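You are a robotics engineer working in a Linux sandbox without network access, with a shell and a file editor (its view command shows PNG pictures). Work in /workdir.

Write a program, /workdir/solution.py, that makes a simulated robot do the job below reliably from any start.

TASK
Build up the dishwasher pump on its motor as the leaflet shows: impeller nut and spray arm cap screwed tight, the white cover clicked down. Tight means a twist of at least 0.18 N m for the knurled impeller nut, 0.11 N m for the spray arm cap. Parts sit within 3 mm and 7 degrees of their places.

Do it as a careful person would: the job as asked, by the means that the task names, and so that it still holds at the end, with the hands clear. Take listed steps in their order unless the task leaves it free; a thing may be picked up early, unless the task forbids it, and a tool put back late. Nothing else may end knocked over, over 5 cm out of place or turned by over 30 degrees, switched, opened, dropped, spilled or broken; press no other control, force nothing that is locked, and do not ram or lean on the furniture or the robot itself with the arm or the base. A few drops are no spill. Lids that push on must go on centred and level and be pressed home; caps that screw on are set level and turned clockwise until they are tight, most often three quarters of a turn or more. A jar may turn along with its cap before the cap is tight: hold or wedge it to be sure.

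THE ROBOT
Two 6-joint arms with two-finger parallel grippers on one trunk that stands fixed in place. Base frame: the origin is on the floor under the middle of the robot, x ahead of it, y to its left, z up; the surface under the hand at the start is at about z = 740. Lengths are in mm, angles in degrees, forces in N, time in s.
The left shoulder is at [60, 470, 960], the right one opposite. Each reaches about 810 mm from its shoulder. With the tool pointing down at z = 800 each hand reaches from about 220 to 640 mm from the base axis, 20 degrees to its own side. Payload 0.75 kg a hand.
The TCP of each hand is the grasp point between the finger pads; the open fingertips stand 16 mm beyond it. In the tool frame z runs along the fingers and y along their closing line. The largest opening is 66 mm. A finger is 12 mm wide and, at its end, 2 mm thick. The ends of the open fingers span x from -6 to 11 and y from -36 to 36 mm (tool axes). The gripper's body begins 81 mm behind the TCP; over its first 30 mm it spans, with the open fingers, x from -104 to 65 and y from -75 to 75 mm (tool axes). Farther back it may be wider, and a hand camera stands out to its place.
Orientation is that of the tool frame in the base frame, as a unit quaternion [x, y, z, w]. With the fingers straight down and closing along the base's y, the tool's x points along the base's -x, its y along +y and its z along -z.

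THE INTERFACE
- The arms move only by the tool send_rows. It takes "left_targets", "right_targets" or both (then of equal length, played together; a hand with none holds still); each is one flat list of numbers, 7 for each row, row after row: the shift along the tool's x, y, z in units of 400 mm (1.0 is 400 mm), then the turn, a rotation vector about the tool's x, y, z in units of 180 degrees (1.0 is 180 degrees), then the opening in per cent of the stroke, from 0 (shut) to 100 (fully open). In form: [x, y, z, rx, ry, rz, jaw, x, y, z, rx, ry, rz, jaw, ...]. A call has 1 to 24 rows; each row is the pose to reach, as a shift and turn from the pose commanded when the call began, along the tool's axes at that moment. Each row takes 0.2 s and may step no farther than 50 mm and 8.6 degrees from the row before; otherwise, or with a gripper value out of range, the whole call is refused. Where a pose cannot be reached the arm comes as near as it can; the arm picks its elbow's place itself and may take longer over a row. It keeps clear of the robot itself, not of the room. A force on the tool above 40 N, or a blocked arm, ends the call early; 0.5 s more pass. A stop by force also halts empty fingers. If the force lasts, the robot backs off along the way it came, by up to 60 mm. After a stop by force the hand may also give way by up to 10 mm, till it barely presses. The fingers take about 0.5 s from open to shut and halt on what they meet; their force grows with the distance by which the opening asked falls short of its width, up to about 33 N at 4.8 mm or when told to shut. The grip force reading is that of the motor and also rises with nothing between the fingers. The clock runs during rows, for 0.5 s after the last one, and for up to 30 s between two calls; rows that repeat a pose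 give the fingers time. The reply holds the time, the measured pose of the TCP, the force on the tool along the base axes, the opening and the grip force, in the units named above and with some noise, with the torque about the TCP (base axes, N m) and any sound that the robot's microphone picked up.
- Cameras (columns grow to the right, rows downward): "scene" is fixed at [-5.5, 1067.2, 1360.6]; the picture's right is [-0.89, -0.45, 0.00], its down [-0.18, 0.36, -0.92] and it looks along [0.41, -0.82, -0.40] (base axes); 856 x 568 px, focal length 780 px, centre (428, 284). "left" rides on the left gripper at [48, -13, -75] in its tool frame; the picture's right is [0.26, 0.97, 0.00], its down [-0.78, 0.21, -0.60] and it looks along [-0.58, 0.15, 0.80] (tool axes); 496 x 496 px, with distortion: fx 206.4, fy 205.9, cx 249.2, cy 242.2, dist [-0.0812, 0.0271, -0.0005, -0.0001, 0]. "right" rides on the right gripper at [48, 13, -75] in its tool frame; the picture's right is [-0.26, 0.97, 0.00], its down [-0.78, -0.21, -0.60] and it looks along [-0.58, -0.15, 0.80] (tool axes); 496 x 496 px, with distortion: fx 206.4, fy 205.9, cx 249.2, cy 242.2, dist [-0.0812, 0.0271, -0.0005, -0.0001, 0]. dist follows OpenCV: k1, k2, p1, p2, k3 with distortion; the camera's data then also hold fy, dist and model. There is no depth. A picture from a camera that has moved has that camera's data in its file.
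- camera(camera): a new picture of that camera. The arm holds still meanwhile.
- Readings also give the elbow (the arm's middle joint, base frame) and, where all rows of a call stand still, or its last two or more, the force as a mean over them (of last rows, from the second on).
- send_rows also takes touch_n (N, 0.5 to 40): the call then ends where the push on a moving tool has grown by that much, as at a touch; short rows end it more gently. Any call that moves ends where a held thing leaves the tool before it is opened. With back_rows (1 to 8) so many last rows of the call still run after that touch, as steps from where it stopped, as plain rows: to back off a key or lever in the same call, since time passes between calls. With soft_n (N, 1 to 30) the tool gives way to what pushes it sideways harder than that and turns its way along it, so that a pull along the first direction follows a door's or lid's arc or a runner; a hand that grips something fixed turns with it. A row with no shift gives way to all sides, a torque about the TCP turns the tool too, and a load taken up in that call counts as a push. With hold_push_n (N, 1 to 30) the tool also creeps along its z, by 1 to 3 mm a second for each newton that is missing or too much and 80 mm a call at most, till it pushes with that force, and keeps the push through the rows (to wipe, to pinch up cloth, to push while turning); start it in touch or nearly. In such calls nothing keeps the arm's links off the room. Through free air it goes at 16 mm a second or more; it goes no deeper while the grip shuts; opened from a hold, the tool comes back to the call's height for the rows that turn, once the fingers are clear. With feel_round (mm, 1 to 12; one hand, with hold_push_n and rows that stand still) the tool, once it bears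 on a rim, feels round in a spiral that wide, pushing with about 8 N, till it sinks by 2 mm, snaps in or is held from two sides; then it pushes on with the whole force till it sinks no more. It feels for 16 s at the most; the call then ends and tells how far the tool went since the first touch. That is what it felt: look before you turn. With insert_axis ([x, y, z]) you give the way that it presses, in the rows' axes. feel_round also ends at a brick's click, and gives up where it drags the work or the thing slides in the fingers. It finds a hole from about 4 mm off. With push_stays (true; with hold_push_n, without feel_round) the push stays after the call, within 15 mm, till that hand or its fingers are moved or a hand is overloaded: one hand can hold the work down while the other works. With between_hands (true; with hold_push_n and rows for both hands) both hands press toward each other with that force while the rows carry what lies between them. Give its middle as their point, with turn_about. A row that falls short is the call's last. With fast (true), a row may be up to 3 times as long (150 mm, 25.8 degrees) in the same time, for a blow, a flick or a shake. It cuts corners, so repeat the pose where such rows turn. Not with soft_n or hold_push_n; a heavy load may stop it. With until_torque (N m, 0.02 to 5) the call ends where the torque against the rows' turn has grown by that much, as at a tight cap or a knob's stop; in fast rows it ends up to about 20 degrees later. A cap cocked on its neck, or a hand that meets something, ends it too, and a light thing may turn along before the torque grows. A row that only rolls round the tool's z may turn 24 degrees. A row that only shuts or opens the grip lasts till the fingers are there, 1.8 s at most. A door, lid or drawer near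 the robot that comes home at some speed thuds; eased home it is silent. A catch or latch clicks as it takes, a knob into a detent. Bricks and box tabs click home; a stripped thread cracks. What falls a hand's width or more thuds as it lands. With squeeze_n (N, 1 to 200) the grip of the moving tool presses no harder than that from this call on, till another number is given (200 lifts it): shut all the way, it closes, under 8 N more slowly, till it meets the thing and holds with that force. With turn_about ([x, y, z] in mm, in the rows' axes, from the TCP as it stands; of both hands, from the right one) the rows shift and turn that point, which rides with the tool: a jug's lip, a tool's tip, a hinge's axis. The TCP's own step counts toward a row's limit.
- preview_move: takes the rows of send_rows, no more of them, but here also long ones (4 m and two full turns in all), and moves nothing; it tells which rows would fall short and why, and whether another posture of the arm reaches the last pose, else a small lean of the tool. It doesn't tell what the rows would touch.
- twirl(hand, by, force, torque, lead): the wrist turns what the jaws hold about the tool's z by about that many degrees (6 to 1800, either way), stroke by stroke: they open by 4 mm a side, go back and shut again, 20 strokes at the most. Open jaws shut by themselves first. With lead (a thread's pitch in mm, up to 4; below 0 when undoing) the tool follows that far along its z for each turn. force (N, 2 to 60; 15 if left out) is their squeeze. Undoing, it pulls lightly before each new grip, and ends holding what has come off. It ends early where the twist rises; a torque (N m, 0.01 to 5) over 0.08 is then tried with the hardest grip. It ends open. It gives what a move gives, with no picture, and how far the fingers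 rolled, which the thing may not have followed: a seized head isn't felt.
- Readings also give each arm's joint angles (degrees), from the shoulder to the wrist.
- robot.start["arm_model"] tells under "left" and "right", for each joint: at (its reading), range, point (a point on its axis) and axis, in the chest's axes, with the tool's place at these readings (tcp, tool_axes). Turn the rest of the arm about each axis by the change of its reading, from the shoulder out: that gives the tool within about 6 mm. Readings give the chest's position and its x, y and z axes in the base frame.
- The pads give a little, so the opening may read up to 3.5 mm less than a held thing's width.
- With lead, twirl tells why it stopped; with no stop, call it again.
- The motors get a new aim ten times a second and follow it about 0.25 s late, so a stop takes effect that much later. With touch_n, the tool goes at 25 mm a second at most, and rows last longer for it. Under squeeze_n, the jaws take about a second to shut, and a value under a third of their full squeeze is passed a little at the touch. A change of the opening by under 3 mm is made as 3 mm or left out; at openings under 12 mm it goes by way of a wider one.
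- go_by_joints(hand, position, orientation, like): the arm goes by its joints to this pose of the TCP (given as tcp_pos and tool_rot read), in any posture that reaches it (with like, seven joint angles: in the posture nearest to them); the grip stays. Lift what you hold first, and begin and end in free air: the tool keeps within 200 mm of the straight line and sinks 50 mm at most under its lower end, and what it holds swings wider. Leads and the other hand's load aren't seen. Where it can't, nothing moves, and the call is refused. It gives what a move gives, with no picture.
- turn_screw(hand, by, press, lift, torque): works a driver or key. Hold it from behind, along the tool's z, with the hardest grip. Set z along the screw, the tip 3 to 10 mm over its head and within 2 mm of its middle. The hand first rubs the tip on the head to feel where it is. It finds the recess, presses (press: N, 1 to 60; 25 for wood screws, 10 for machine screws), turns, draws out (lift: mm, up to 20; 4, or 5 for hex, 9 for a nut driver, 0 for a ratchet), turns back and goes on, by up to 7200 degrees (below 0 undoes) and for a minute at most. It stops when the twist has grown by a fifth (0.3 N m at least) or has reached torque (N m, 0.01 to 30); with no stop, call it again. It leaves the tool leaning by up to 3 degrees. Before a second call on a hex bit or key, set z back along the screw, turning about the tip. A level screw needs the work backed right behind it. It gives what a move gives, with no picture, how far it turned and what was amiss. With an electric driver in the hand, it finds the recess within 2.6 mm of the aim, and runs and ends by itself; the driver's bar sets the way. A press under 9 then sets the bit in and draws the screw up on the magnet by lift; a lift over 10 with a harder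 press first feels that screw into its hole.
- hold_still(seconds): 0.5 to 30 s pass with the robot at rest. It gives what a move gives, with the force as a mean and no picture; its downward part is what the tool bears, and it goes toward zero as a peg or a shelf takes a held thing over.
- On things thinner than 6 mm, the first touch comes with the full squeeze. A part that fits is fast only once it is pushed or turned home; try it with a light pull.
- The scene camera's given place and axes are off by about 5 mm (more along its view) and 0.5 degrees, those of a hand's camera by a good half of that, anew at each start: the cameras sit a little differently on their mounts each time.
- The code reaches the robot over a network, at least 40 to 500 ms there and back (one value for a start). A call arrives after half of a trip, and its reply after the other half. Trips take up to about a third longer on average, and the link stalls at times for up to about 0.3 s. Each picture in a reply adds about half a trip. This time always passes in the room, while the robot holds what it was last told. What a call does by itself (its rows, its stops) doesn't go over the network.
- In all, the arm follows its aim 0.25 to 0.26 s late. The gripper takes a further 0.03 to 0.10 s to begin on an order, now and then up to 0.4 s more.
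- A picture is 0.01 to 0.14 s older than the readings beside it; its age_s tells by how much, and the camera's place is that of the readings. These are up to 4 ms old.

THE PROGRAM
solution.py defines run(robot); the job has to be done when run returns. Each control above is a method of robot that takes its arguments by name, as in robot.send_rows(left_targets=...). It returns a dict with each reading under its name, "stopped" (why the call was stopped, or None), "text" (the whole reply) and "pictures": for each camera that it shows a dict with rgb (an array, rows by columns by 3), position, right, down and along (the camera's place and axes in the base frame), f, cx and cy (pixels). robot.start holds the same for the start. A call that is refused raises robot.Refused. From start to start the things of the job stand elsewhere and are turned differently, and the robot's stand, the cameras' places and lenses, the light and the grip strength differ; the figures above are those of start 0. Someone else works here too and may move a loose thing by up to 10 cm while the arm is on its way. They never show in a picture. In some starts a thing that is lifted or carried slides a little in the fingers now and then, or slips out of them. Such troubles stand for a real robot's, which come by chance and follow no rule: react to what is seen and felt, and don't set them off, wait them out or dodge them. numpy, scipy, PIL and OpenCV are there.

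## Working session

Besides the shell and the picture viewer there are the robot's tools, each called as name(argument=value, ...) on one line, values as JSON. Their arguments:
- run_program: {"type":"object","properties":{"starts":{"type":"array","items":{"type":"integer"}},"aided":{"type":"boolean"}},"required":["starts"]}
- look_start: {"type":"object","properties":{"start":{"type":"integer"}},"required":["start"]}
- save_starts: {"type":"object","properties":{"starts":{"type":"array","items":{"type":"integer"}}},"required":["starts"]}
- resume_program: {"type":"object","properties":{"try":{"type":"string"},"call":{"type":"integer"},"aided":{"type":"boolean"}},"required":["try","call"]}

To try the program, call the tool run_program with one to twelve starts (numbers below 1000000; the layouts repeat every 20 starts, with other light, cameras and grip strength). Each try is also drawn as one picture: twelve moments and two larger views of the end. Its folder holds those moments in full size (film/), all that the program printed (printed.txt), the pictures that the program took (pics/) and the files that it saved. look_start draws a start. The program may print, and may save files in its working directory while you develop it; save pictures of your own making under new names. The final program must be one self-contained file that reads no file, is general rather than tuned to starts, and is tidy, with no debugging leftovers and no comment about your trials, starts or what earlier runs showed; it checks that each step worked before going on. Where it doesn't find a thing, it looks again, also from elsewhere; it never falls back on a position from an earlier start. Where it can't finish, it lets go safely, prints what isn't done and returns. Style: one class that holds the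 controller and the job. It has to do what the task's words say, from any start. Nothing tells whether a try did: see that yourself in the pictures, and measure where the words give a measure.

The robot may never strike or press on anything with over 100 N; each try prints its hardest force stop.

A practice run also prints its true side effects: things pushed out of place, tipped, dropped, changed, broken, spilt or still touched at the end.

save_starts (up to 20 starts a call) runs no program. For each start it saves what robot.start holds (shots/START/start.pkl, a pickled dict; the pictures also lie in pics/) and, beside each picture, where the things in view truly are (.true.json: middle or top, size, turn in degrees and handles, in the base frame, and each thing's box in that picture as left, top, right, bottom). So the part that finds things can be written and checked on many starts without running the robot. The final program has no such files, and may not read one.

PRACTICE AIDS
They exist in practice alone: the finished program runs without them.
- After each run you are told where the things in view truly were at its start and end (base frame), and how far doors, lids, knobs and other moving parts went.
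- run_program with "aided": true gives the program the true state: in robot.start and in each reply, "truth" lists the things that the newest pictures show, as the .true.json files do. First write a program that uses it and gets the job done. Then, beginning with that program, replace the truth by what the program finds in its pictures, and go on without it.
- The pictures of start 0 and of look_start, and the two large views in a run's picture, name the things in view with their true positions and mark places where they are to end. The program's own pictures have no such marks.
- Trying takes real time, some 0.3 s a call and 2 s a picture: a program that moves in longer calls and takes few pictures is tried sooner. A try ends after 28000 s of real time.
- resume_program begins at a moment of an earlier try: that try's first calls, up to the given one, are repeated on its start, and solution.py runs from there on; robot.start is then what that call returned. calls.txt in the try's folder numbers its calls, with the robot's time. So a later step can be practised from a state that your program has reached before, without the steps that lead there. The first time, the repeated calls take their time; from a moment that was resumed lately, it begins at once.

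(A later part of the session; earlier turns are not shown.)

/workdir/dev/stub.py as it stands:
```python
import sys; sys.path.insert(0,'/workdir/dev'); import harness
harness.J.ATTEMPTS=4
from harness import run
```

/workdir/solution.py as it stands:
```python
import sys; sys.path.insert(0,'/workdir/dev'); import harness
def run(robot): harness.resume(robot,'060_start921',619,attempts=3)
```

```bash
cd /workdir && cat dev/mk.sh && wc -l src/*.py
```

```text
#!/bin/bash
# mk.sh final|stub : writes solution.py
cd /workdir
if [ "$1" = final ]; then cat src/*.py > solution.py; else cp dev/stub.py solution.py; fi
python3 -m py_compile solution.py && wc -l solution.py
  253 src/a_head.py
  136 src/b_model.py
  400 src/c_vision.py
  204 src/d_motion.py
  477 src/e_job.py
 1470 total
```

```bash
cd /workdir && cat src/a_head.py src/b_model.py
```

```text
"""Builds up the dishwasher pump on its motor.

Every part is round, so it is found and measured by fitting its circles to the
edges in the hand cameras' pictures.  One Kalman filter holds the poses of the
parts together with the errors of both arms, so each picture also calibrates
the arm that took it.  Lengths are in mm, angles in degrees, forces in N.
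"""
import itertools
import re
from types import SimpleNamespace as Record

import cv2
import numpy as np
from scipy.spatial.transform import Rotation

UP = np.array([0., 0., 1.])
HANDS = ('left', 'right')

# The arms.
SIDE = {'left': 1, 'right': -1}
SHOULDER = {hand: np.array([60., 470. * SIDE[hand], 960.]) for hand in HANDS}
LINKS = np.array([[0, 0, 0], [59.5, 0, 300], [0, 0, 300], [0, 0, 0], [0, 0, 199.75], [0, 0, 0]])
JOINT_AXES = (2, 1, 1, 2, 1, 2)
REACH = 588                     # shoulder to wrist, with the elbow still a little bent
# How far a command must lead each joint to move it backward and forward against friction.
LEAD = np.array([[-.17, -.3, -.88, -.17, -.22, -.15], [.17, .55, .1, .17, .2, .15]])
LEAD_PER_MM = np.outer([-.00467, -.00172], np.eye(6)[1])        # grows with the wrist's reach
LEAST_STEP = np.array([.04, .08, .1, .1, .1, .2])               # a joint rests through smaller ones
LEARNING = np.array([.2, .5, .2, .15, .15, .1])                 # how fast the leads adapt
# Spread of an arm's errors: joint zeros, shift and tilt of its base, play at the tool.
ARM_SPREAD = np.array([1, 1, 1, 3.5, 2, 2.7, 4.5, 4, 3, .5, .5, .2, .2, .2, .6, .6, .6])

# One finger in the tool frame with the jaws shut: its sharp edges and its bulk.
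FINGER_EDGES = (((-1, .01, 15.3), (4, -.09, 16.1), 5),
                ((-19.13, 4.93, -34), (-2.39, .27, 13), 30),
                ((8.95, 4.35, 12), (13.57, 13.37, -10), 25))
FINGER_HULLS = (((8, 0, 16.8), (8, 2.4, 16.8), (-1.7, 0, 15.1), (-1.7, 2.4, 15.1),
                 (-23, 6, -45), (-23, 45, -45), (17, 5, -27), (17.3, 20.5, -27)),
                tuple((x, y, z) for y in (5.5, 45) for x, z in (
                    (17, -25), (27, -30), (32, -40), (28, -52), (-22, -45), (-30, -70), (10, -70))))
BODY = np.array([(x, y, -81) for x in np.linspace(-104, 65, 15) for y in np.linspace(-75, 75, 13)])
STROKE = 66.
FINGER_TINT = np.array([1.06, 1, .92])  # their colour in a light in which the grey parts look grey

TABLE, TRAY, RIM = 740., 744., 752.     # heights of the table, a tray's floor and its rim
TRAY_SPAN = np.array([158., 163.])      # from a tray's middle to that of its rim
OUTLINE_ERROR = .115            # pixels by which a measured outline is off as a whole
SEEN = .28                      # least fit of an outline at which a thing counts as seen
CLEARLY_SEEN = .35              # the same, where it is not known to be

# The things, measured from the middle of their foot.
#   tubes    solid rings (inner radius, outer radius, bottom, top)
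#   circles  sharp edges (radius, height); a negative radius is the edge of a hollow
#   walls    upright outlines (radius, bottom, top)
#   face     a circle on a plain upper face, and the colour there
SHAPES = {
    'motor': Record(
        tubes=((0, 62, 0, 42), (0, 69.8, 42, 46.5), (67, 69.8, 46.5, 56), (34.2, 37.7, 46.5, 70.2),
               (0, 5, 46.5, 111), (0, 3.8, 111, 123)),
        circles=((69.8, 56), (-67, 56), (37.7, 70.2), (-34.2, 70.2), (3.8, 123)),
        walls=(), face=(52, 46.5), colour='black'),
    'seal': Record(
        tubes=((5.45, 14, 1.2, 8.6),), circles=((14, 9), (14.1, 1.2), (-5.45, 8.5)),
        walls=((14.1, 1, 9),), face=(9.7, 9), colour='black'),
    'green impeller': Record(
        tubes=((5.3, 28.8, 0, 2), (5.3, 9.3, 2, 28.7)),
        circles=((29, 2.2), (9.4, 28.7), (-5.2, 28.8)),
        walls=(), face=(20, 3), colour='green'),
    'plate': Record(
        tubes=((10.7, 46, 0, 3), (38, 40.5, 3, 8.6), (10.7, 16.7, 3, 12.4)),
        circles=((46, 3.2), (-38, 8.7), (16.7, 12.3), (-10.7, 12.7)),
        walls=(), face=(28, 3), colour='pale'),
    'washer': Record(
        tubes=((5.6, 10.6, .8, 7.7),), circles=((10.6, 8), (10.9, .8), (-6, 7.8)),
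        walls=((10.7, 1, 8),), face=(8.3, 8), colour='yellow'),
    'blue impeller': Record(
        tubes=((5.3, 30, 0, 1.5), (5.3, 9.3, 1.5, 20)),
        circles=((30.1, 1.5), (9.3, 20), (-5.25, 20)),
        walls=(), face=(20, 3), colour='blue'),
    'nut': Record(
        tubes=((4.3, 12.5, .7, 11.4),), circles=((12.5, 12), (12.7, .7), (-4.25, 11.3)),
        walls=((12.5, 1, 12),), face=(8.5, 12), colour='pale'),
    'filter': Record(
        tubes=((61.5, 65.3, 0, 45),), circles=((65.3, 45), (-61.5, 45), (65.3, 0), (-61.5, 0)),
        walls=(), face=(63.3, 45), colour='pale'),
    'cover': Record(
        tubes=((0, 46.2, 0, 50), (0, 44.9, 50, 55), (8.5, 12, 55, 101.2)),
        circles=((44.9, 55), (46.3, 0), (12, 101.6), (-8.5, 101)),
        walls=((46.2, 0, 50), (12.2, 64, 100)), face=(32, 56), colour='pale'),
    'ring': Record(
        tubes=((13.3, 19.9, 1.2, 7.7),), circles=((19.8, 8), (20.1, 1.3), (-13.3, 7.5), (-13.2, 1.2)),
        walls=((20, 1, 8),), face=(16.6, 8), colour='red'),
    'spray arm': Record(
        tubes=((13.3, 24.7, .9, 17.2),), circles=((24.7, 17.8), (-13.2, 17), (-13.3, .9)),
        walls=(), face=(19, 18), colour='pale'),
    'cap': Record(
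        tubes=((0, 19.6, 2, 15), (0, 16.9, 15, 22)), circles=((16.9, 22), (19.7, 2)),
        walls=((19.7, 2, 15),), face=(13.5, 22), colour='black'),
}
SHAPES['lower ring'] = SHAPES['upper ring'] = SHAPES.pop('ring')
BLADE_EDGE = np.linspace((32, 17, 13), (140, 11, 13), 28)       # of the spray arm
BLADE_HEADING = 15              # set down like this, the blades stay clear of both trays

# The parts in the leaflet's order.
#   width, grip   how wide the part is between the pads, and the fingertips' height over its foot
#   onto, mouth   what it goes over, and the height at which it begins to
#   let_go, seat  heights of its foot when the fingers open, and when it is in place
PARTS = {name: Record(**dict(zip(('hand', 'width', 'grip', 'squeeze', 'onto', 'mouth', 'let_go', 'seat'), row)))
         for name, *row in (
             ('seal', 'left', 28, 1, 10, 'motor', 123, 62, 46),
             ('green impeller', 'left', 19, 17, 20, 'motor', 123, 60, 55),
             ('plate', 'left', 33.5, 5, 20, 'motor', 84, 73, 70),
             ('washer', 'left', 22, .5, 20, 'motor', 123, 88, 84),
             ('blue impeller', 'left', 18.5, 13, 20, 'motor', 123, 96, 92),
             ('nut', 'left', 25.5, 2, 20, 'motor', 123, 118.5, 112),
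             ('filter', 'left', 3.8, 29, 20, 'motor', 56, 47.5, 46),
             ('cover', 'right', 25, 62, 30, 'motor', 86, 77.5, 74),
             ('lower ring', 'right', 40, .5, 20, 'cover', 176, 137, 133),
             ('spray arm', 'right', 50, 4, 25, 'cover', 176, 144, 141),
             ('upper ring', 'right', 40, .5, 20, 'cover', 176, 162, 159),
             ('cap', 'right', 39.5, 4, 20, 'cover', 177, 173.5, 167))}
# How a threaded part is run down and how it is tightened: the squeezes that take hold of it, and the
# twist (N m) that ends a stroke.  The cap is taken softly, as a side force pulls the cover off its catch.
THREADS = {'nut': (((200,), .21), ((200,), .21)),
           'cap': (((3,), .07), ((6, 200), .16))}

# The corners of the part of the table on which the motor and each hand's parts can be.
REGIONS = {'motor': ((230, -230), (730, 230)), 'left': ((200, -180), (780, 560)), 'right': ((200, -600), (780, 180))}
# Where each hand looks from (x, y to its own side, z, lean), first and when something is missing.
SURVEY = ((380, 140, 960, 0), (540, 130, 980, 15), (560, 380, 980, 0), (380, 400, 960, 0))
SEARCH = ((300, 250, 980, 0), (470, 260, 960, 0), (580, 250, 960, 15), (420, 30, 990, 15),
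          (480, 480, 960, 0))
PARK = (300, 420, 1000, 20)
ATTEMPTS = 7                    # for each part


class Trouble(Exception):
    """A step did not go as it should; lost names a thing whose place is now in doubt."""

    def __init__(self, message, lost=None):
        super().__init__(message)
        self.lost = lost


def radius_of(name):
    return max(tube[1] for tube in SHAPES[name].tubes)


def top_of(name):
    return max(tube[3] for tube in SHAPES[name].tubes)


def turn(vector):
    """Rotation matrix of a rotation vector."""
    return cv2.Rodrigues(np.radians(np.asarray(vector, float)))[0]


def turn_of(matrix):
    """Rotation vector of a rotation matrix."""
    return Rotation.from_matrix(matrix).as_rotvec(degrees=True)


def pointing(heading, lean):
    """Tool axes with the fingers down, their tips leaning out along the heading."""
    return turn([0, 0, heading]) @ turn([0, 180 - lean, 0])


def bearing(hand, place):
    """Heading from a hand's shoulder to a place."""
    away = place - SHOULDER[hand]
    return np.degrees(np.arctan2(away[1], away[0]))


def stretch(hand, place, axes):
    """Distance from shoulder to wrist with the tool at this pose."""
    return np.linalg.norm(place - axes @ LINKS[4] - SHOULDER[hand])


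def least_lean(hand, place, heading=None):
    """How far the tool has to lean to reach a place."""
    heading = bearing(hand, place) if heading is None else heading
    return next((lean for lean in range(60) if stretch(hand, place, pointing(heading, lean)) <= REACH), 60)


def within_reach(name, place):
    """Whether a thing could be gripped at this place on the table."""
    hands = [PARTS[name].hand] if name in PARTS else HANDS
    return any(least_lean(hand, np.r_[place, TABLE + 60]) <= 45 for hand in hands)


def unit(vectors):
    return vectors / (np.linalg.norm(vectors, axis=-1, keepdims=True) + 1e-12)


def circle(radius, height, count):
    angle = np.arange(count) * 2 * np.pi / count
    return np.c_[radius * np.cos(angle), radius * np.sin(angle), np.full(count, height)]


def sample(image, pixels, mode=cv2.INTER_LINEAR):
    """The image at a two-dimensional array of pixel positions."""
    return cv2.remap(image, pixels.astype(np.float32), None, mode)


def edge_field(image):
    """Each pixel's edge direction, as its doubled angle, fading to zero off an edge."""
    gx = cv2.Sobel(image, cv2.CV_32F, 1, 0, scale=1 / 8)
    gy = cv2.Sobel(image, cv2.CV_32F, 0, 1, scale=1 / 8)
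    power = (gx * gx + gy * gy).mean(2)
    field = np.dstack([(gx * gx - gy * gy).mean(2), 2 * (gx * gy).mean(2)])
    return field / (cv2.dilate(power, np.ones((3, 3), np.uint8)) + 2.5)[..., None]


def doubled(normals):
    return np.stack([normals[..., 0] ** 2 - normals[..., 1] ** 2,
                     2 * normals[..., 0] * normals[..., 1]], -1)


def square_grid(half):
    return np.dstack(np.meshgrid(*[np.arange(-half, half + 1.)] * 2))


def correlate(field, normals, weights):
    """How well the edges around each pixel agree with a pattern of weighted normals."""
    kernel = doubled(normals) * weights[..., None]
    return sum(cv2.filter2D(field[..., k], -1, kernel[..., k], borderType=cv2.BORDER_CONSTANT) for k in (0, 1))


def blocked(points, eye, tubes, margin):
    """Whether the tubes, shrunk by the margin, stand between each point and the eye."""
    ray = eye - points
    rise = np.where(np.abs(ray[:, 2]) < 1e-6, 1e-6, ray[:, 2])
    a = (ray[:, :2] ** 2).sum(1) + 1e-12
    b = (points[:, :2] * ray[:, :2]).sum(1)
    c = (points[:, :2] ** 2).sum(1)
    hit = np.zeros(len(points), bool)
    for inner, outer, bottom, top in tubes:
        ends = np.sort(np.clip((np.array([[bottom + margin], [top - margin]]) - points[:, 2]) / rise,
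                               0, 1), 0)
        along = np.vstack([ends, np.clip(-b / a, *ends)])
        radius = np.sqrt(np.maximum(a * along ** 2 + 2 * b * along + c, 0))
        hit |= ((ends[1] > ends[0]) & (radius[2] < outer - margin)
                & (radius[:2].max(0) > (inner + margin if inner else -1)))
    return hit


def behind_blades(points, eye):
    """Whether the spray arm's blades stand between each point and the eye."""
    share = (BLADE_EDGE[0, 2] - points[:, 2]) / (eye[2] - points[:, 2] + 1e-9)
    out, aside, _ = np.abs(points + share[:, None] * (eye - points)).T
    return (share > 0) & (share < 1) & (out > 16) & (out < 150) & (aside < 22 - out / 18)


class PumpBuilder:
    """The robot's controller and the job."""

    def __init__(self, robot):
        self.robot = robot
        self.reply = robot.start
        # The belief: a block of errors for each arm, then place and tilt of each thing.
        sizes = [(hand, len(ARM_SPREAD)) for hand in HANDS] + [(name, 5) for name in SHAPES]
        ends = np.cumsum([size for _, size in sizes])
        self.slot = {key: np.arange(end - size, end) for (key, size), end in zip(sizes, ends)}
        self.state = np.zeros(ends[-1])
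        self.cov = np.eye(ends[-1])
        self.support = {}           # what carries each known thing: 'table', 'motor' or a hand
        self.attitude = {}          # of a held thing, in the tool frame
        self.spots = {}             # where each part was last seen lying
        self.trays = {}             # middle and axes of each hand's tray
        self.stand = np.zeros(3)    # where the motor was brought to
        self.blade = 0              # heading of the spray arm
        self.done = []              # the parts that are in place
        self.clicked = False        # whether the cover is heard to be home
        self.arms = {}
        for hand in HANDS:
            self.forget(hand, 0, ARM_SPREAD)
            (place, axes), picture = self.reading(hand), robot.start['pictures'][hand]
            lens_place, lens_axes = self.lens_reading(picture)
            mount = (axes.T @ (lens_place - place), axes.T @ lens_axes)
            self.arms[hand] = Record(given_mount=mount, mount=mount, gains=1, jaw=100., last_view=None,
                                     trim=np.zeros((2, 6)), joints=self.joints(hand, place, axes))
            self.arms[hand].gains = self.colour_gains(self.view_of(hand, picture))

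    # ------------------------------------------------------------------ kinematics

    @staticmethod
    def chain(hand, joints):
        """Tool pose at these joint angles, and its derivative (shift, then turn)."""
        place, axes, hinges, pivots = SHOULDER[hand], np.eye(3), [], []
        for angle, axis, link in zip(joints, JOINT_AXES, LINKS):
            hinges.append(axes[:, axis])
            pivots.append(place)
            axes = axes @ turn(np.eye(3)[axis] * angle)
            place = place + axes @ link
        return place, axes, np.c_[np.radians(np.cross(hinges, place - np.array(pivots))), hinges].T

    def solve(self, forward, hand, place, axes, joints, calm=0):
        """Joint angles near the given ones at which forward() gives the pose.

        calm keeps the forearm from rolling far where the wrist is nearly straight.
        """
        weight, calm = np.array([1, 1, 1, 3, 3, 3]), calm * np.eye(6)[3]
        for _ in range(8):
            at, frame = forward(hand, joints)[:2]
            slope = self.chain(hand, joints)[2] * weight[:, None]
            miss = np.r_[place - at, turn_of(axes @ frame.T)] * weight
            step = np.linalg.solve(slope.T @ slope + np.diag(calm + .05), slope.T @ miss - calm * joints)
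            joints = joints + step / max(1, np.abs(step).max() / 20)
            if np.abs(step).max() < .005:
                break
        return joints

    def reading(self, hand):
        return (np.array(self.reply[hand + '_tcp_pos'], float),
                Rotation.from_quat(self.reply[hand + '_tool_rot']).as_matrix())

    @staticmethod
    def lens_reading(picture):
        left, _, right = np.linalg.svd(np.c_[picture['right'], picture['down'], picture['along']])
        return np.array(picture['position'], float), left @ right

    def joints(self, hand, place, axes):
        """The arm's angles as read, refined by the more finely read pose."""
        sign = -SIDE[hand]
        read = np.delete(self.reply[hand + '_joint angles'], 2) * [sign, 1, 1, sign, 1, sign]
        return self.solve(self.chain, hand, place, axes, read)

    def tool(self, hand, joints=None, state=None):
        """Where the tool truly is when its joints read like this."""
        error = (self.state if state is None else state)[self.slot[hand]]
        joints = self.arms[hand].joints if joints is None else joints
        place, axes, _ = self.chain(hand, joints + error[:6])
        base = turn([error[9], error[10], 0])
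        place = SHOULDER[hand] + error[6:9] + base @ (place - SHOULDER[hand])
        axes = base @ axes
        return place + axes @ error[14:17], axes @ turn(error[11:14])

    # ------------------------------------------------------------------ belief

    def forget(self, key, value, spread):
        """Starts a block of the belief afresh."""
        slot = self.slot[key]
        self.state[slot] = value
        self.cov[slot, :] = self.cov[:, slot] = 0
        self.cov[slot, slot] = np.square(spread)

    def loosen(self, key, spread):
        self.cov[self.slot[key], self.slot[key]] += np.square(spread)

    def pose(self, name, state=None):
        """Middle of a thing's foot, and its axes."""
        state = self.state if state is None else state
        own = state[self.slot[name]]
        place, axes, support = own[:3], turn([own[3], own[4], 0]), self.support[name]
        if support in HANDS:
            origin, frame = self.tool(support, state=state)
            frame = frame @ self.attitude[name]
            return origin + frame @ place, frame @ axes
        if name == 'spray arm':
            axes = axes @ turn([0, 0, self.blade])
        return place + (state[self.slot['motor']][:3] if support == 'motor' else 0), axes

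    def foot(self, name):
        return self.pose(name)[0]

    def on_motor(self):
        return [name for name in PARTS if self.support.get(name) == 'motor']

    def landmark(self, name):
        """What shows best where a thing is: the motor is hidden once the filter is on."""
        return 'filter' if name == 'motor' and 'filter' in self.on_motor() else name

    def beyond_rim(self, points):
        """How far outside the nearest tray each point lies; below zero it is in the tray."""
        return np.min([(np.abs((points[..., :2] - middle) @ axes) - TRAY_SPAN).max(-1)
                       for middle, axes in self.trays.values()], 0)

    def lay(self, name, place, spread):
        """Notes a thing as standing loose near this place, on a tray or on the table."""
        self.support[name] = 'table'
        on_tray = name in PARTS and (PARTS[name].hand not in self.trays or self.beyond_rim(place) < 0)
        height, tilt = (.01, .1) if name == 'motor' else (1.5, 1) if self.spots else (1.2, .1)
        self.forget(name, [place[0], place[1], TRAY if on_tray else TABLE, 0, 0],
                    [spread, spread, height, tilt, tilt])

    def set_on_motor(self, name, height):
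        self.support[name] = 'motor'
        self.forget(name, [0, 0, height, 0, 0], [.5, .5, .5, .3, .3])
```

```bash
cd /workdir && cat src/c_vision.py
```

```text
    # ------------------------------------------------------------------ pictures

    def view_of(self, hand, picture):
        """Prepares a hand camera's picture; its camera data are the arm's newest reading."""
        arm = self.arms[hand]
        place, axes = self.lens_reading(picture)
        axes = axes @ arm.given_mount[1].T
        place = place - axes @ arm.given_mount[0]
        arm.joints = self.joints(hand, place, axes)
        image = cv2.GaussianBlur((picture['rgb'] * arm.gains).astype(np.float32), (0, 0), .7)
        view = Record(hand=hand, joints=arm.joints, image=image, field=edge_field(image),
                      gap=self.reply[hand + '_finger_gap'],
                      matrix=np.array([[picture['f'], 0, picture['cx']],
                                       [0, picture.get('fy', picture['f']), picture['cy']], [0, 0, 1]]),
                      dist=np.array(picture.get('dist', np.zeros(5)), float))
        view.clear = self.clear_of_fingers(view)
        return view

    @staticmethod
    def colour_gains(view):
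        """Gains that take out a camera's colour cast, as the fingers show it, and brighten a dark picture."""
        inside = cv2.erode(1 - view.clear, np.ones((25, 25), np.uint8), borderValue=0)
        inside[int(.8 * len(inside)):] = 0
        fingers = view.image[inside > 0]
        cast = fingers[fingers.sum(1) < np.percentile(fingers.sum(1), 70)].mean(0) / FINGER_TINT
        return cast.mean() / cast * max(1, 140 / np.median(view.image[view.clear > 0]))

    def lens(self, view, state=None):
        place, axes = self.tool(view.hand, view.joints, state)
        offset, frame = self.arms[view.hand].mount
        return place + axes @ offset, axes @ frame

    @staticmethod
    def project(view, points):
        """Pixels of points given in the camera's frame."""
        k1, k2, p1, p2, _ = view.dist
        depth = np.maximum(points[..., 2], .3 * np.hypot(points[..., 0], points[..., 1]) + 1e-6)
        x, y = points[..., 0] / depth, points[..., 1] / depth
        square = x * x + y * y
        gain = 1 + k1 * square + k2 * square ** 2
        bent = np.stack([x * gain + 2 * p1 * x * y + p2 * (square + 2 * x * x),
                         y * gain + 2 * p2 * x * y + p1 * (square + 2 * y * y)], -1)
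        return bent * view.matrix.diagonal()[:2] + view.matrix[:2, 2]

    def trace(self, view, points, tangents):
        """Edge points in the picture: their pixels and normals, and how they move (in all, and
        along the normals) per mm of shift and degree of turn about the camera's axes."""
        pixels = self.project(view, points)
        shift = np.stack([self.project(view, points + step) - pixels for step in np.eye(3) * .01], -1) * 100
        along = unit(np.einsum('nij,nj->ni', shift, tangents))
        normals = np.c_[-along[:, 1], along[:, 0]]
        motion = np.dstack([shift, np.radians(np.cross(points[:, None], shift))])
        return Record(pixels=pixels, normals=normals, motion=motion,
                      slope=np.einsum('ni,nij->nj', normals, motion))

    def clear_of_fingers(self, view):
        """Mask of the pixels that the gripper leaves free."""
        offset, frame = self.arms[view.hand].mount
        mask = np.ones(view.image.shape[:2], np.uint8)
        share = np.linspace(0, 1, 12)[:, None, None, None]
        for side, hull in itertools.product((-1, 1), FINGER_HULLS):
            corners = ((np.array(hull) + [0, view.gap / 2, 0]) * [1, side, 1] - offset) @ frame
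            points = (corners[:, None] * share + corners * (1 - share)).reshape(-1, 3)
            points = points[points[:, 2] > .45 * np.hypot(points[:, 0], points[:, 1])]
            if len(points) > 2:
                outline = cv2.convexHull(self.project(view, points).round().astype(np.int32))
                cv2.fillConvexPoly(mask, outline, 0)
        mask[int(.87 * len(mask)):] = 0
        return cv2.erode(mask, np.ones((7, 7), np.uint8), borderValue=0)

    @staticmethod
    def find_edges(view, drawn, window, falling=False):
        """Distance along each normal to the nearest clear edge, and a weight for it."""
        pixels, normals = drawn.pixels, drawn.normals
        steps = np.arange(-window - 1, window + 1.1, .5)
        line = pixels[:, None] + steps[:, None] * normals[:, None]
        across = np.c_[-normals[:, 1], normals[:, 0]][:, None]
        profile = sum(sample(view.image, line + k * across, cv2.INTER_CUBIC) for k in (-1, 0, 1)) / 3
        change = profile[:, 2:] - profile[:, :-2]
        strength = -change.mean(2) if falling else np.sqrt((change ** 2).mean(2))
        before, here, after = strength[:, :-2], strength[:, 1:-1], strength[:, 2:]
        steps = steps[2:-2]
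        peaks = np.where((here >= before) & (here > after) & (here > 1.5), here, 0)
        best = np.argmax(np.sqrt(peaks) * np.exp(-(steps / window) ** 2), 1)
        before, here, after, peak = (a[np.arange(len(best)), best] for a in (before, here, after, peaks))
        offset = steps[best] + .25 * np.clip((before - after) / (before - 2 * here + after - 1e-6), -1, 1)
        return offset, np.minimum(peak / 8, 1) / (1 + (offset / (.35 * window)) ** 2)

    def calibrate_mount(self, views):
        """Finds how a camera sits on its hand from the outlines of the open fingers."""
        arm = self.arms[views[0].hand]
        offset, frame = arm.given_mount

        def outline(view, offset, frame):
            points, tangents = [], []
            for side, (start, end, count) in itertools.product((-1, 1), FINGER_EDGES):
                line = (np.linspace(start, end, count) + [0, view.gap / 2, 0]) * [1, side, 1]
                points.append(line)
                tangents.append(np.gradient(line, axis=0) * side)
            return (np.vstack(points) - offset) @ frame, np.vstack(tangents) @ frame

        shifts = np.array(list(itertools.product(*(np.arange(-n, n + .1, .8) for n in (10, 8, 14)))))
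        points, tangents = outline(views[0], offset, frame)
        normals = self.trace(views[0], points, tangents).normals
        pixels = self.project(views[0], points + shifts[:, None])
        grey = np.mean([np.log(view.image.mean(2) + 30) for view in views], 0)
        contrast = np.clip(sample(grey, pixels - 2 * normals) - sample(grey, pixels + 2 * normals), -.2, .6)
        error = np.r_[shifts[np.argmax(contrast.mean(1) - (shifts ** 2).sum(1) / 2000)], 0, 0, 0]
        prior = np.diag(1 / np.square([3, 3, 3, .3, .3, .3]))
        for window in (4, 3, 2, 1.5, 1.5, None):
            axes = frame @ turn(-error[3:])
            arm.mount = (offset - axes @ error[:3], axes)
            if window:
                info, pull = prior.copy(), -prior @ error
                for view in views:
                    drawn = self.trace(view, *outline(view, *arm.mount))
                    miss, weight = self.find_edges(view, drawn, window, falling=True)
                    info += 3 * drawn.slope.T @ (drawn.slope * weight[:, None])
                    pull += 3 * drawn.slope.T @ (miss * weight)
                error = error + np.linalg.solve(info, pull)
        for view in views:
            view.clear = self.clear_of_fingers(view)

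    # ------------------------------------------------------------------ measuring

    def outline(self, view, name):
        """The edge points of a thing that the camera should see, in the thing's frame."""
        shape = SHAPES[name]
        lens_place, lens_axes = self.lens(view)
        place, axes = self.pose(name)
        eye = (lens_place - place) @ axes
        points, tangents = [], []
        for radius, height in shape.circles:
            size = abs(radius) * view.matrix[0, 0] / np.linalg.norm(eye - height * UP)
            ring = circle(abs(radius), height, int(np.clip(2.5 * size, 16, 140)))
            points.append(ring)
            tangents.append(np.cross(UP, ring) / radius)
        aside = np.hypot(*eye[:2])
        for (radius, bottom, top), side in itertools.product(shape.walls, (-1, 1)):
            count = int(.4 * (top - bottom) * view.matrix[0, 0] * aside / np.sum((eye - top * UP) ** 2))
            if aside > 1.2 * radius and count:
                angle = np.arctan2(eye[1], eye[0]) + side * np.arccos(radius / aside)
                heights = bottom + (top - bottom) * (np.arange(count) + .5) / count
                points.append(radius * np.array([np.cos(angle), np.sin(angle), 0]) + heights[:, None] * UP)
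                tangents.append(np.tile(side * UP, (count, 1)))
        points, tangents = np.vstack(points), np.vstack(tangents)
        facing = ~blocked(points, eye, shape.tubes, .25)
        points, tangents = points[facing], tangents[facing]
        world = place + points @ axes.T
        seen = sample(view.clear, self.project(view, (world - lens_place) @ lens_axes)[None],
                      cv2.INTER_NEAREST)[0] > 0
        for other in self.support:
            if other != name and seen.any():
                origin, frame = self.pose(other)
                sight = (world - origin) @ frame, (lens_place - origin) @ frame
                seen &= ~blocked(*sight, SHAPES[other].tubes, .2)
                if other == 'spray arm':
                    seen &= ~behind_blades(*sight)
        return Record(points=points[seen], tangents=tangents[seen], share=seen.mean())

    def draw(self, view, name, outline):
        (lens_place, lens_axes), (place, axes) = self.lens(view), self.pose(name)
        frame = lens_axes.T @ axes
        return self.trace(view, outline.points @ frame.T + (place - lens_place) @ lens_axes,
                          outline.tangents @ frame.T)

    @staticmethod
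    def agreement(view, pixels, normals):
        """How well the picture's edges run along each outline, from 0 to 1."""
        return (sample(view.field, pixels) * doubled(normals)).sum(2).mean(1)

    def match(self, view, drawn, cov, limit):
        """The likely change of pose that best lays an outline on the picture's edges, and its fit.

        The search covers the three ways in which the outline is least certain, up to limit pixels.
        """
        few = slice(None, None, len(drawn.pixels) // 120 + 1)
        motion = drawn.motion[few]
        root = np.linalg.cholesky(cov + 1e-6 * np.eye(6))
        _, sizes, ways = np.linalg.svd(motion.reshape(-1, 6) @ root / np.sqrt(len(motion)), False)
        spans = np.minimum(2.7 * sizes[:3] + [1, 1, 0], limit)
        pace = max(.6, np.cbrt(np.prod(np.maximum(spans, 1)) / 2000))
        grid = np.stack(np.meshgrid(*(pace * np.arange(-n, n + 1) for n in spans // pace)), -1).reshape(-1, 3)
        far = ((grid / spans) ** 2).sum(1)
        changes = (grid[far <= 1] / sizes[:3]) @ ways[:3] @ root.T
        fits = self.agreement(view, drawn.pixels[few] + np.tensordot(changes, motion, (1, 2)), drawn.normals[few])
        best = np.argmax(fits - .05 * far[far <= 1])
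        return changes[best], fits[best]

    def sensitivity(self, view, name):
        """How a thing shifts and turns in the camera's frame with each entry of the state."""
        def relative(state):
            (lens_place, lens_axes), (place, axes) = self.lens(view, state), self.pose(name, state)
            return (place - lens_place) @ lens_axes, lens_axes.T @ axes

        support = self.support[name]
        keys = {name} if support == view.hand else {name, view.hand, support} - {'table'}
        place, axes = relative(self.state)
        slope = np.zeros((6, len(self.state)))
        for index in np.concatenate([self.slot[key] for key in keys]):
            state = self.state.copy()
            state[index] += .01
            moved, turned = relative(state)
            spin = turned @ axes.T
            spin = (spin - spin.T)[[2, 0, 1], [1, 2, 0]] / 2
            slope[:, index] = 100 * np.r_[moved - place - np.cross(spin, place), np.degrees(spin)]
        return slope

    def measure(self, view, names=None, search=24, least=SEEN, trust=1):
        """Corrects the belief by a picture of these things, or of all that are not in a hand.

        Gives the fit of each one that should be in view.
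        """
        arm = self.arms[view.hand]
        if arm.last_view is not view:
            moved = 99 if arm.last_view is None else np.abs(view.joints - arm.last_view.joints).max()
            keep = .9 * np.exp(-moved / 25)
            play = self.slot[view.hand][11:]
            self.state[play] *= keep
            self.cov[play, :] *= keep
            self.cov[:, play] *= keep
            self.cov[play, play] += (1 - keep ** 2) * ARM_SPREAD[11:] ** 2
            arm.last_view = view
        fits, used = {}, {}
        for name in names or [name for name in self.support if self.support[name] not in HANDS]:
            if np.linalg.norm(self.foot(name) - self.lens(view)[0]) > 480:
                continue
            outline = self.outline(view, name)
            if len(outline.points) < (16 if outline.share > .25 else 50):
                continue
            drawn = self.draw(view, name, outline)
            outline.slope = self.sensitivity(view, name)
            change, fits[name] = self.match(view, drawn, outline.slope @ self.cov @ outline.slope.T, search)
            if fits[name] > least:
                outline.miss = drawn.slope @ change
                used[name] = outline
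        start, prior = self.state.copy(), np.linalg.inv(self.cov)
        info = prior
        for window in (None, 3, 2, 1.5, 1.5) if used else ():
            info, pull = prior.copy(), prior @ (start - self.state)
            for name, outline in used.items():
                drawn = self.draw(view, name, outline)
                if window:
                    miss, weight = self.find_edges(view, drawn, window)
                else:
                    miss, weight = outline.miss, np.full(len(outline.miss), .5)
                weight = trust * weight / len(weight) / OUTLINE_ERROR ** 2
                # Blur makes a thing look a little larger or smaller; that swelling is solved away.
                slope = np.c_[drawn.slope, np.ones(len(miss)), miss]
                sums = slope.T @ (slope * weight[:, None])
                sums -= np.outer(sums[6], sums[6]) / (sums[6, 6] + 1 / .25 ** 2)
                info += outline.slope.T @ sums[:6, :6] @ outline.slope
                pull += outline.slope.T @ sums[:6, 7]
            self.state = self.state + np.linalg.solve(info, pull)
        self.cov = np.linalg.inv(info)
        for name, outline in used.items():
            fits[name] = self.fit_of(view, name, outline)
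        return fits

    def fit_of(self, view, name, outline=None):
        """How well a picture shows a thing just where it is believed to be."""
        outline = outline or self.outline(view, name)
        if len(outline.points) < 16:
            return 0
        drawn = self.draw(view, name, outline)
        return self.agreement(view, drawn.pixels[None], drawn.normals)[0]

    def follow(self, view, name):
        """Measures a part anew where the picture shows that it has shifted.  Gives its fit."""
        fit = self.fit_of(view, name)
        for slack in (1, 4):
            kept = self.state.copy(), self.cov.copy()
            self.doubt(name, slack)
            better = self.measure(view, [name]).get(name, 0)
            if better > max(fit + .1, SEEN):
                fit = better
            else:
                self.state, self.cov = kept
        return fit

    # ------------------------------------------------------------------ finding

    def colour_fits(self, view, name):
        """Whether the picture has a thing's colour where the thing is believed to be."""
        shape, place = SHAPES[name], self.foot(name)
        lens_place, lens_axes = self.lens(view)
        colours = []
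        for ring in (shape.face, (1.3 * radius_of(name) + 8, 0)):
            pixels = self.project(view, (place + circle(*ring, 32) - lens_place) @ lens_axes)[None]
            free = sample(view.clear, pixels, cv2.INTER_NEAREST) > 0
            if not free.any():
                return False
            colours.append(np.median(sample(view.image, pixels)[free], 0) + 1)
        (red, green, blue), light = colours[0], colours[0].sum() / colours[1].sum()
        grey = colours[0].max() < 1.28 * colours[0].min()
        if self.support[name] == 'motor' and name not in ('filter', 'cap') and shape.colour in ('black', 'pale'):
            return grey                 # there it is no darker or lighter than what lies around it
        return {'black': grey and light < .78,
                'pale': grey and light > .95,
                'green': green > 1.1 * max(red, blue),
                'blue': blue > 1.45 * red and blue > 1.2 * green,
                'yellow': blue < .85 * green and .95 * green < red < 1.33 * green and light > .7,
                'red': red > 1.27 * max(green, blue)}[shape.colour]

    def from_above(self, view, low, high, height, cell):
        """The edges that a picture shows in a level rectangle with these corners."""
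        lens_place, lens_axes = self.lens(view)
        plane = lens_axes.T @ np.c_[[cell, 0, 0], [0, cell, 0], np.r_[low, height] - lens_place]
        maps = cv2.initUndistortRectifyMap(view.matrix, view.dist, np.linalg.inv(plane), np.eye(3),
                                           tuple(((high - low) / cell).astype(int)), cv2.CV_32FC1)
        field = edge_field(cv2.remap(view.image, *maps, cv2.INTER_LINEAR))
        return field * cv2.remap(view.clear, *maps, cv2.INTER_NEAREST)[..., None]

    def candidates(self, view, name):
        """Places on the table where the picture shows circles like the thing's."""
        low, high = np.array(REGIONS[PARTS[name].hand if name in PARTS else name])
        mark = self.landmark(name)
        shape, cell, margin = SHAPES[mark], 1.25, radius_of(name) + 5
        ground = TRAY if name != 'motor' else TABLE if mark == name else TABLE + PARTS[mark].seat
        votes = 0
        for height in {height for _, height in shape.circles}:
            field = self.from_above(view, low - margin, high + margin, ground + height, cell)
            for radius in (abs(r) / cell for r, z in shape.circles if z == height):
                grid = square_grid(int(radius) + 2)
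                band = np.exp(-(np.linalg.norm(grid, axis=2) - radius) ** 2)
                votes = votes + correlate(field, unit(grid), band / band.sum() * np.sqrt(radius))
        peaks = np.argwhere((votes == cv2.dilate(votes, np.ones((9, 9), np.uint8))) & (votes > 0))
        peaks = peaks[np.argsort(-votes[tuple(peaks.T)])]
        places = low - margin + cell * peaks[:40, ::-1]
        return places[((places > low) & (places < high)).all(1)][:15]

    def find_tray(self, views):
        """Middle and axes of the tray whose rim a hand's pictures show best."""
        low, high = np.array(REGIONS[views[0].hand])
        cell = 2.5
        field = sum(self.from_above(view, low - 30, high + 30, RIM - 2, cell) for view in views)
        grid = cell * square_grid(int(np.linalg.norm(TRAY_SPAN) / cell) + 4)

        def fit(heading):
            axes = turn([0, 0, heading])[:2, :2]
            beyond = np.abs(grid @ axes) - TRAY_SPAN
            votes = correlate(field, axes.T[beyond.argmax(2)], np.exp(-(beyond.max(2) / 5) ** 2))
            _, score, _, peak = cv2.minMaxLoc(votes)
            return score, low - 30 + cell * np.array(peak), axes

        return max(map(fit, np.arange(-90, 90, 1.5)), key=lambda result: result[0])[1:]

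    def find(self, name, views):
        """Searches the pictures for a thing that stands free of the known ones.

        It is measured only loosely, since one thing alone would mislead the arm's calibration.
        """
        kept = self.state.copy(), self.cov.copy(), dict(self.support)
        taken = [(self.foot(other)[:2], .8 * (radius_of(other) + radius_of(name)))
                 for other in self.support if other != name and self.support[other] == 'table']
        mark, sightings = self.landmark(name), []
        for view in views:
            for place in self.candidates(view, name):
                if any(np.linalg.norm(place - middle) < least for middle, least in taken) or not within_reach(name, place):
                    continue
                self.lay(name, place, 40)
                outline = self.outline(view, mark)
                share = outline.share * (1 if mark == name else 2)      # the stack hides half of its landmark
                if len(outline.points) >= 12 and share > .5 and self.colour_fits(view, mark):
                    fit = self.match(view, self.draw(view, mark, outline), np.diag([1, 1, 1, 0, 0, 0]), 2)[1]
                    if fit > SEEN:
                        sightings.append(Record(view=view, place=place, score=(fit - SEEN) * share))
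        for sighting in sightings:
            near = [s for s in sightings if np.linalg.norm(s.place - sighting.place) < 30]
            sighting.backing = 2 * sighting.score + sum(
                max([s.score for s in near if s.view is view], default=0) for view in views)
        best = max(sightings, key=lambda sighting: sighting.backing, default=None)
        if best is None or best.score < .2:
            self.state, self.cov, self.support = kept
            return False
        self.lay(name, best.place, 40)
        self.measure(best.view, [mark], search=3, trust=.07)
        for view in views:
            if view is not best.view:
                self.measure(view, [mark], search=45, least=SEEN + .15, trust=.07)
        if name == 'spray arm':
            self.find_blades(views)
        return True

    def find_blades(self, views):
        """Finds the direction in which the spray arm lies."""
        points = np.vstack([BLADE_EDGE * [x, y, 1] for x in (-1, 1) for y in (-1, 1)])
        hub, lenses = self.foot('spray arm'), [self.lens(view) for view in views]

        def fit(heading):
            axes, total = turn([0, 0, heading]), 0
            for view, (lens_place, lens_axes) in zip(views, lenses):
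                drawn = self.trace(view, (hub + points @ axes.T - lens_place) @ lens_axes,
                                   np.tile(axes[:, 0] @ lens_axes, (len(points), 1)))
                free = sample(view.clear, drawn.pixels[None], cv2.INTER_NEAREST)[0]
                total += self.agreement(view, drawn.pixels[None], drawn.normals * free[:, None])[0]
            return total

        self.blade = max(bearing(views[0].hand, hub) + np.arange(-90, 90, .5), key=fit)
```

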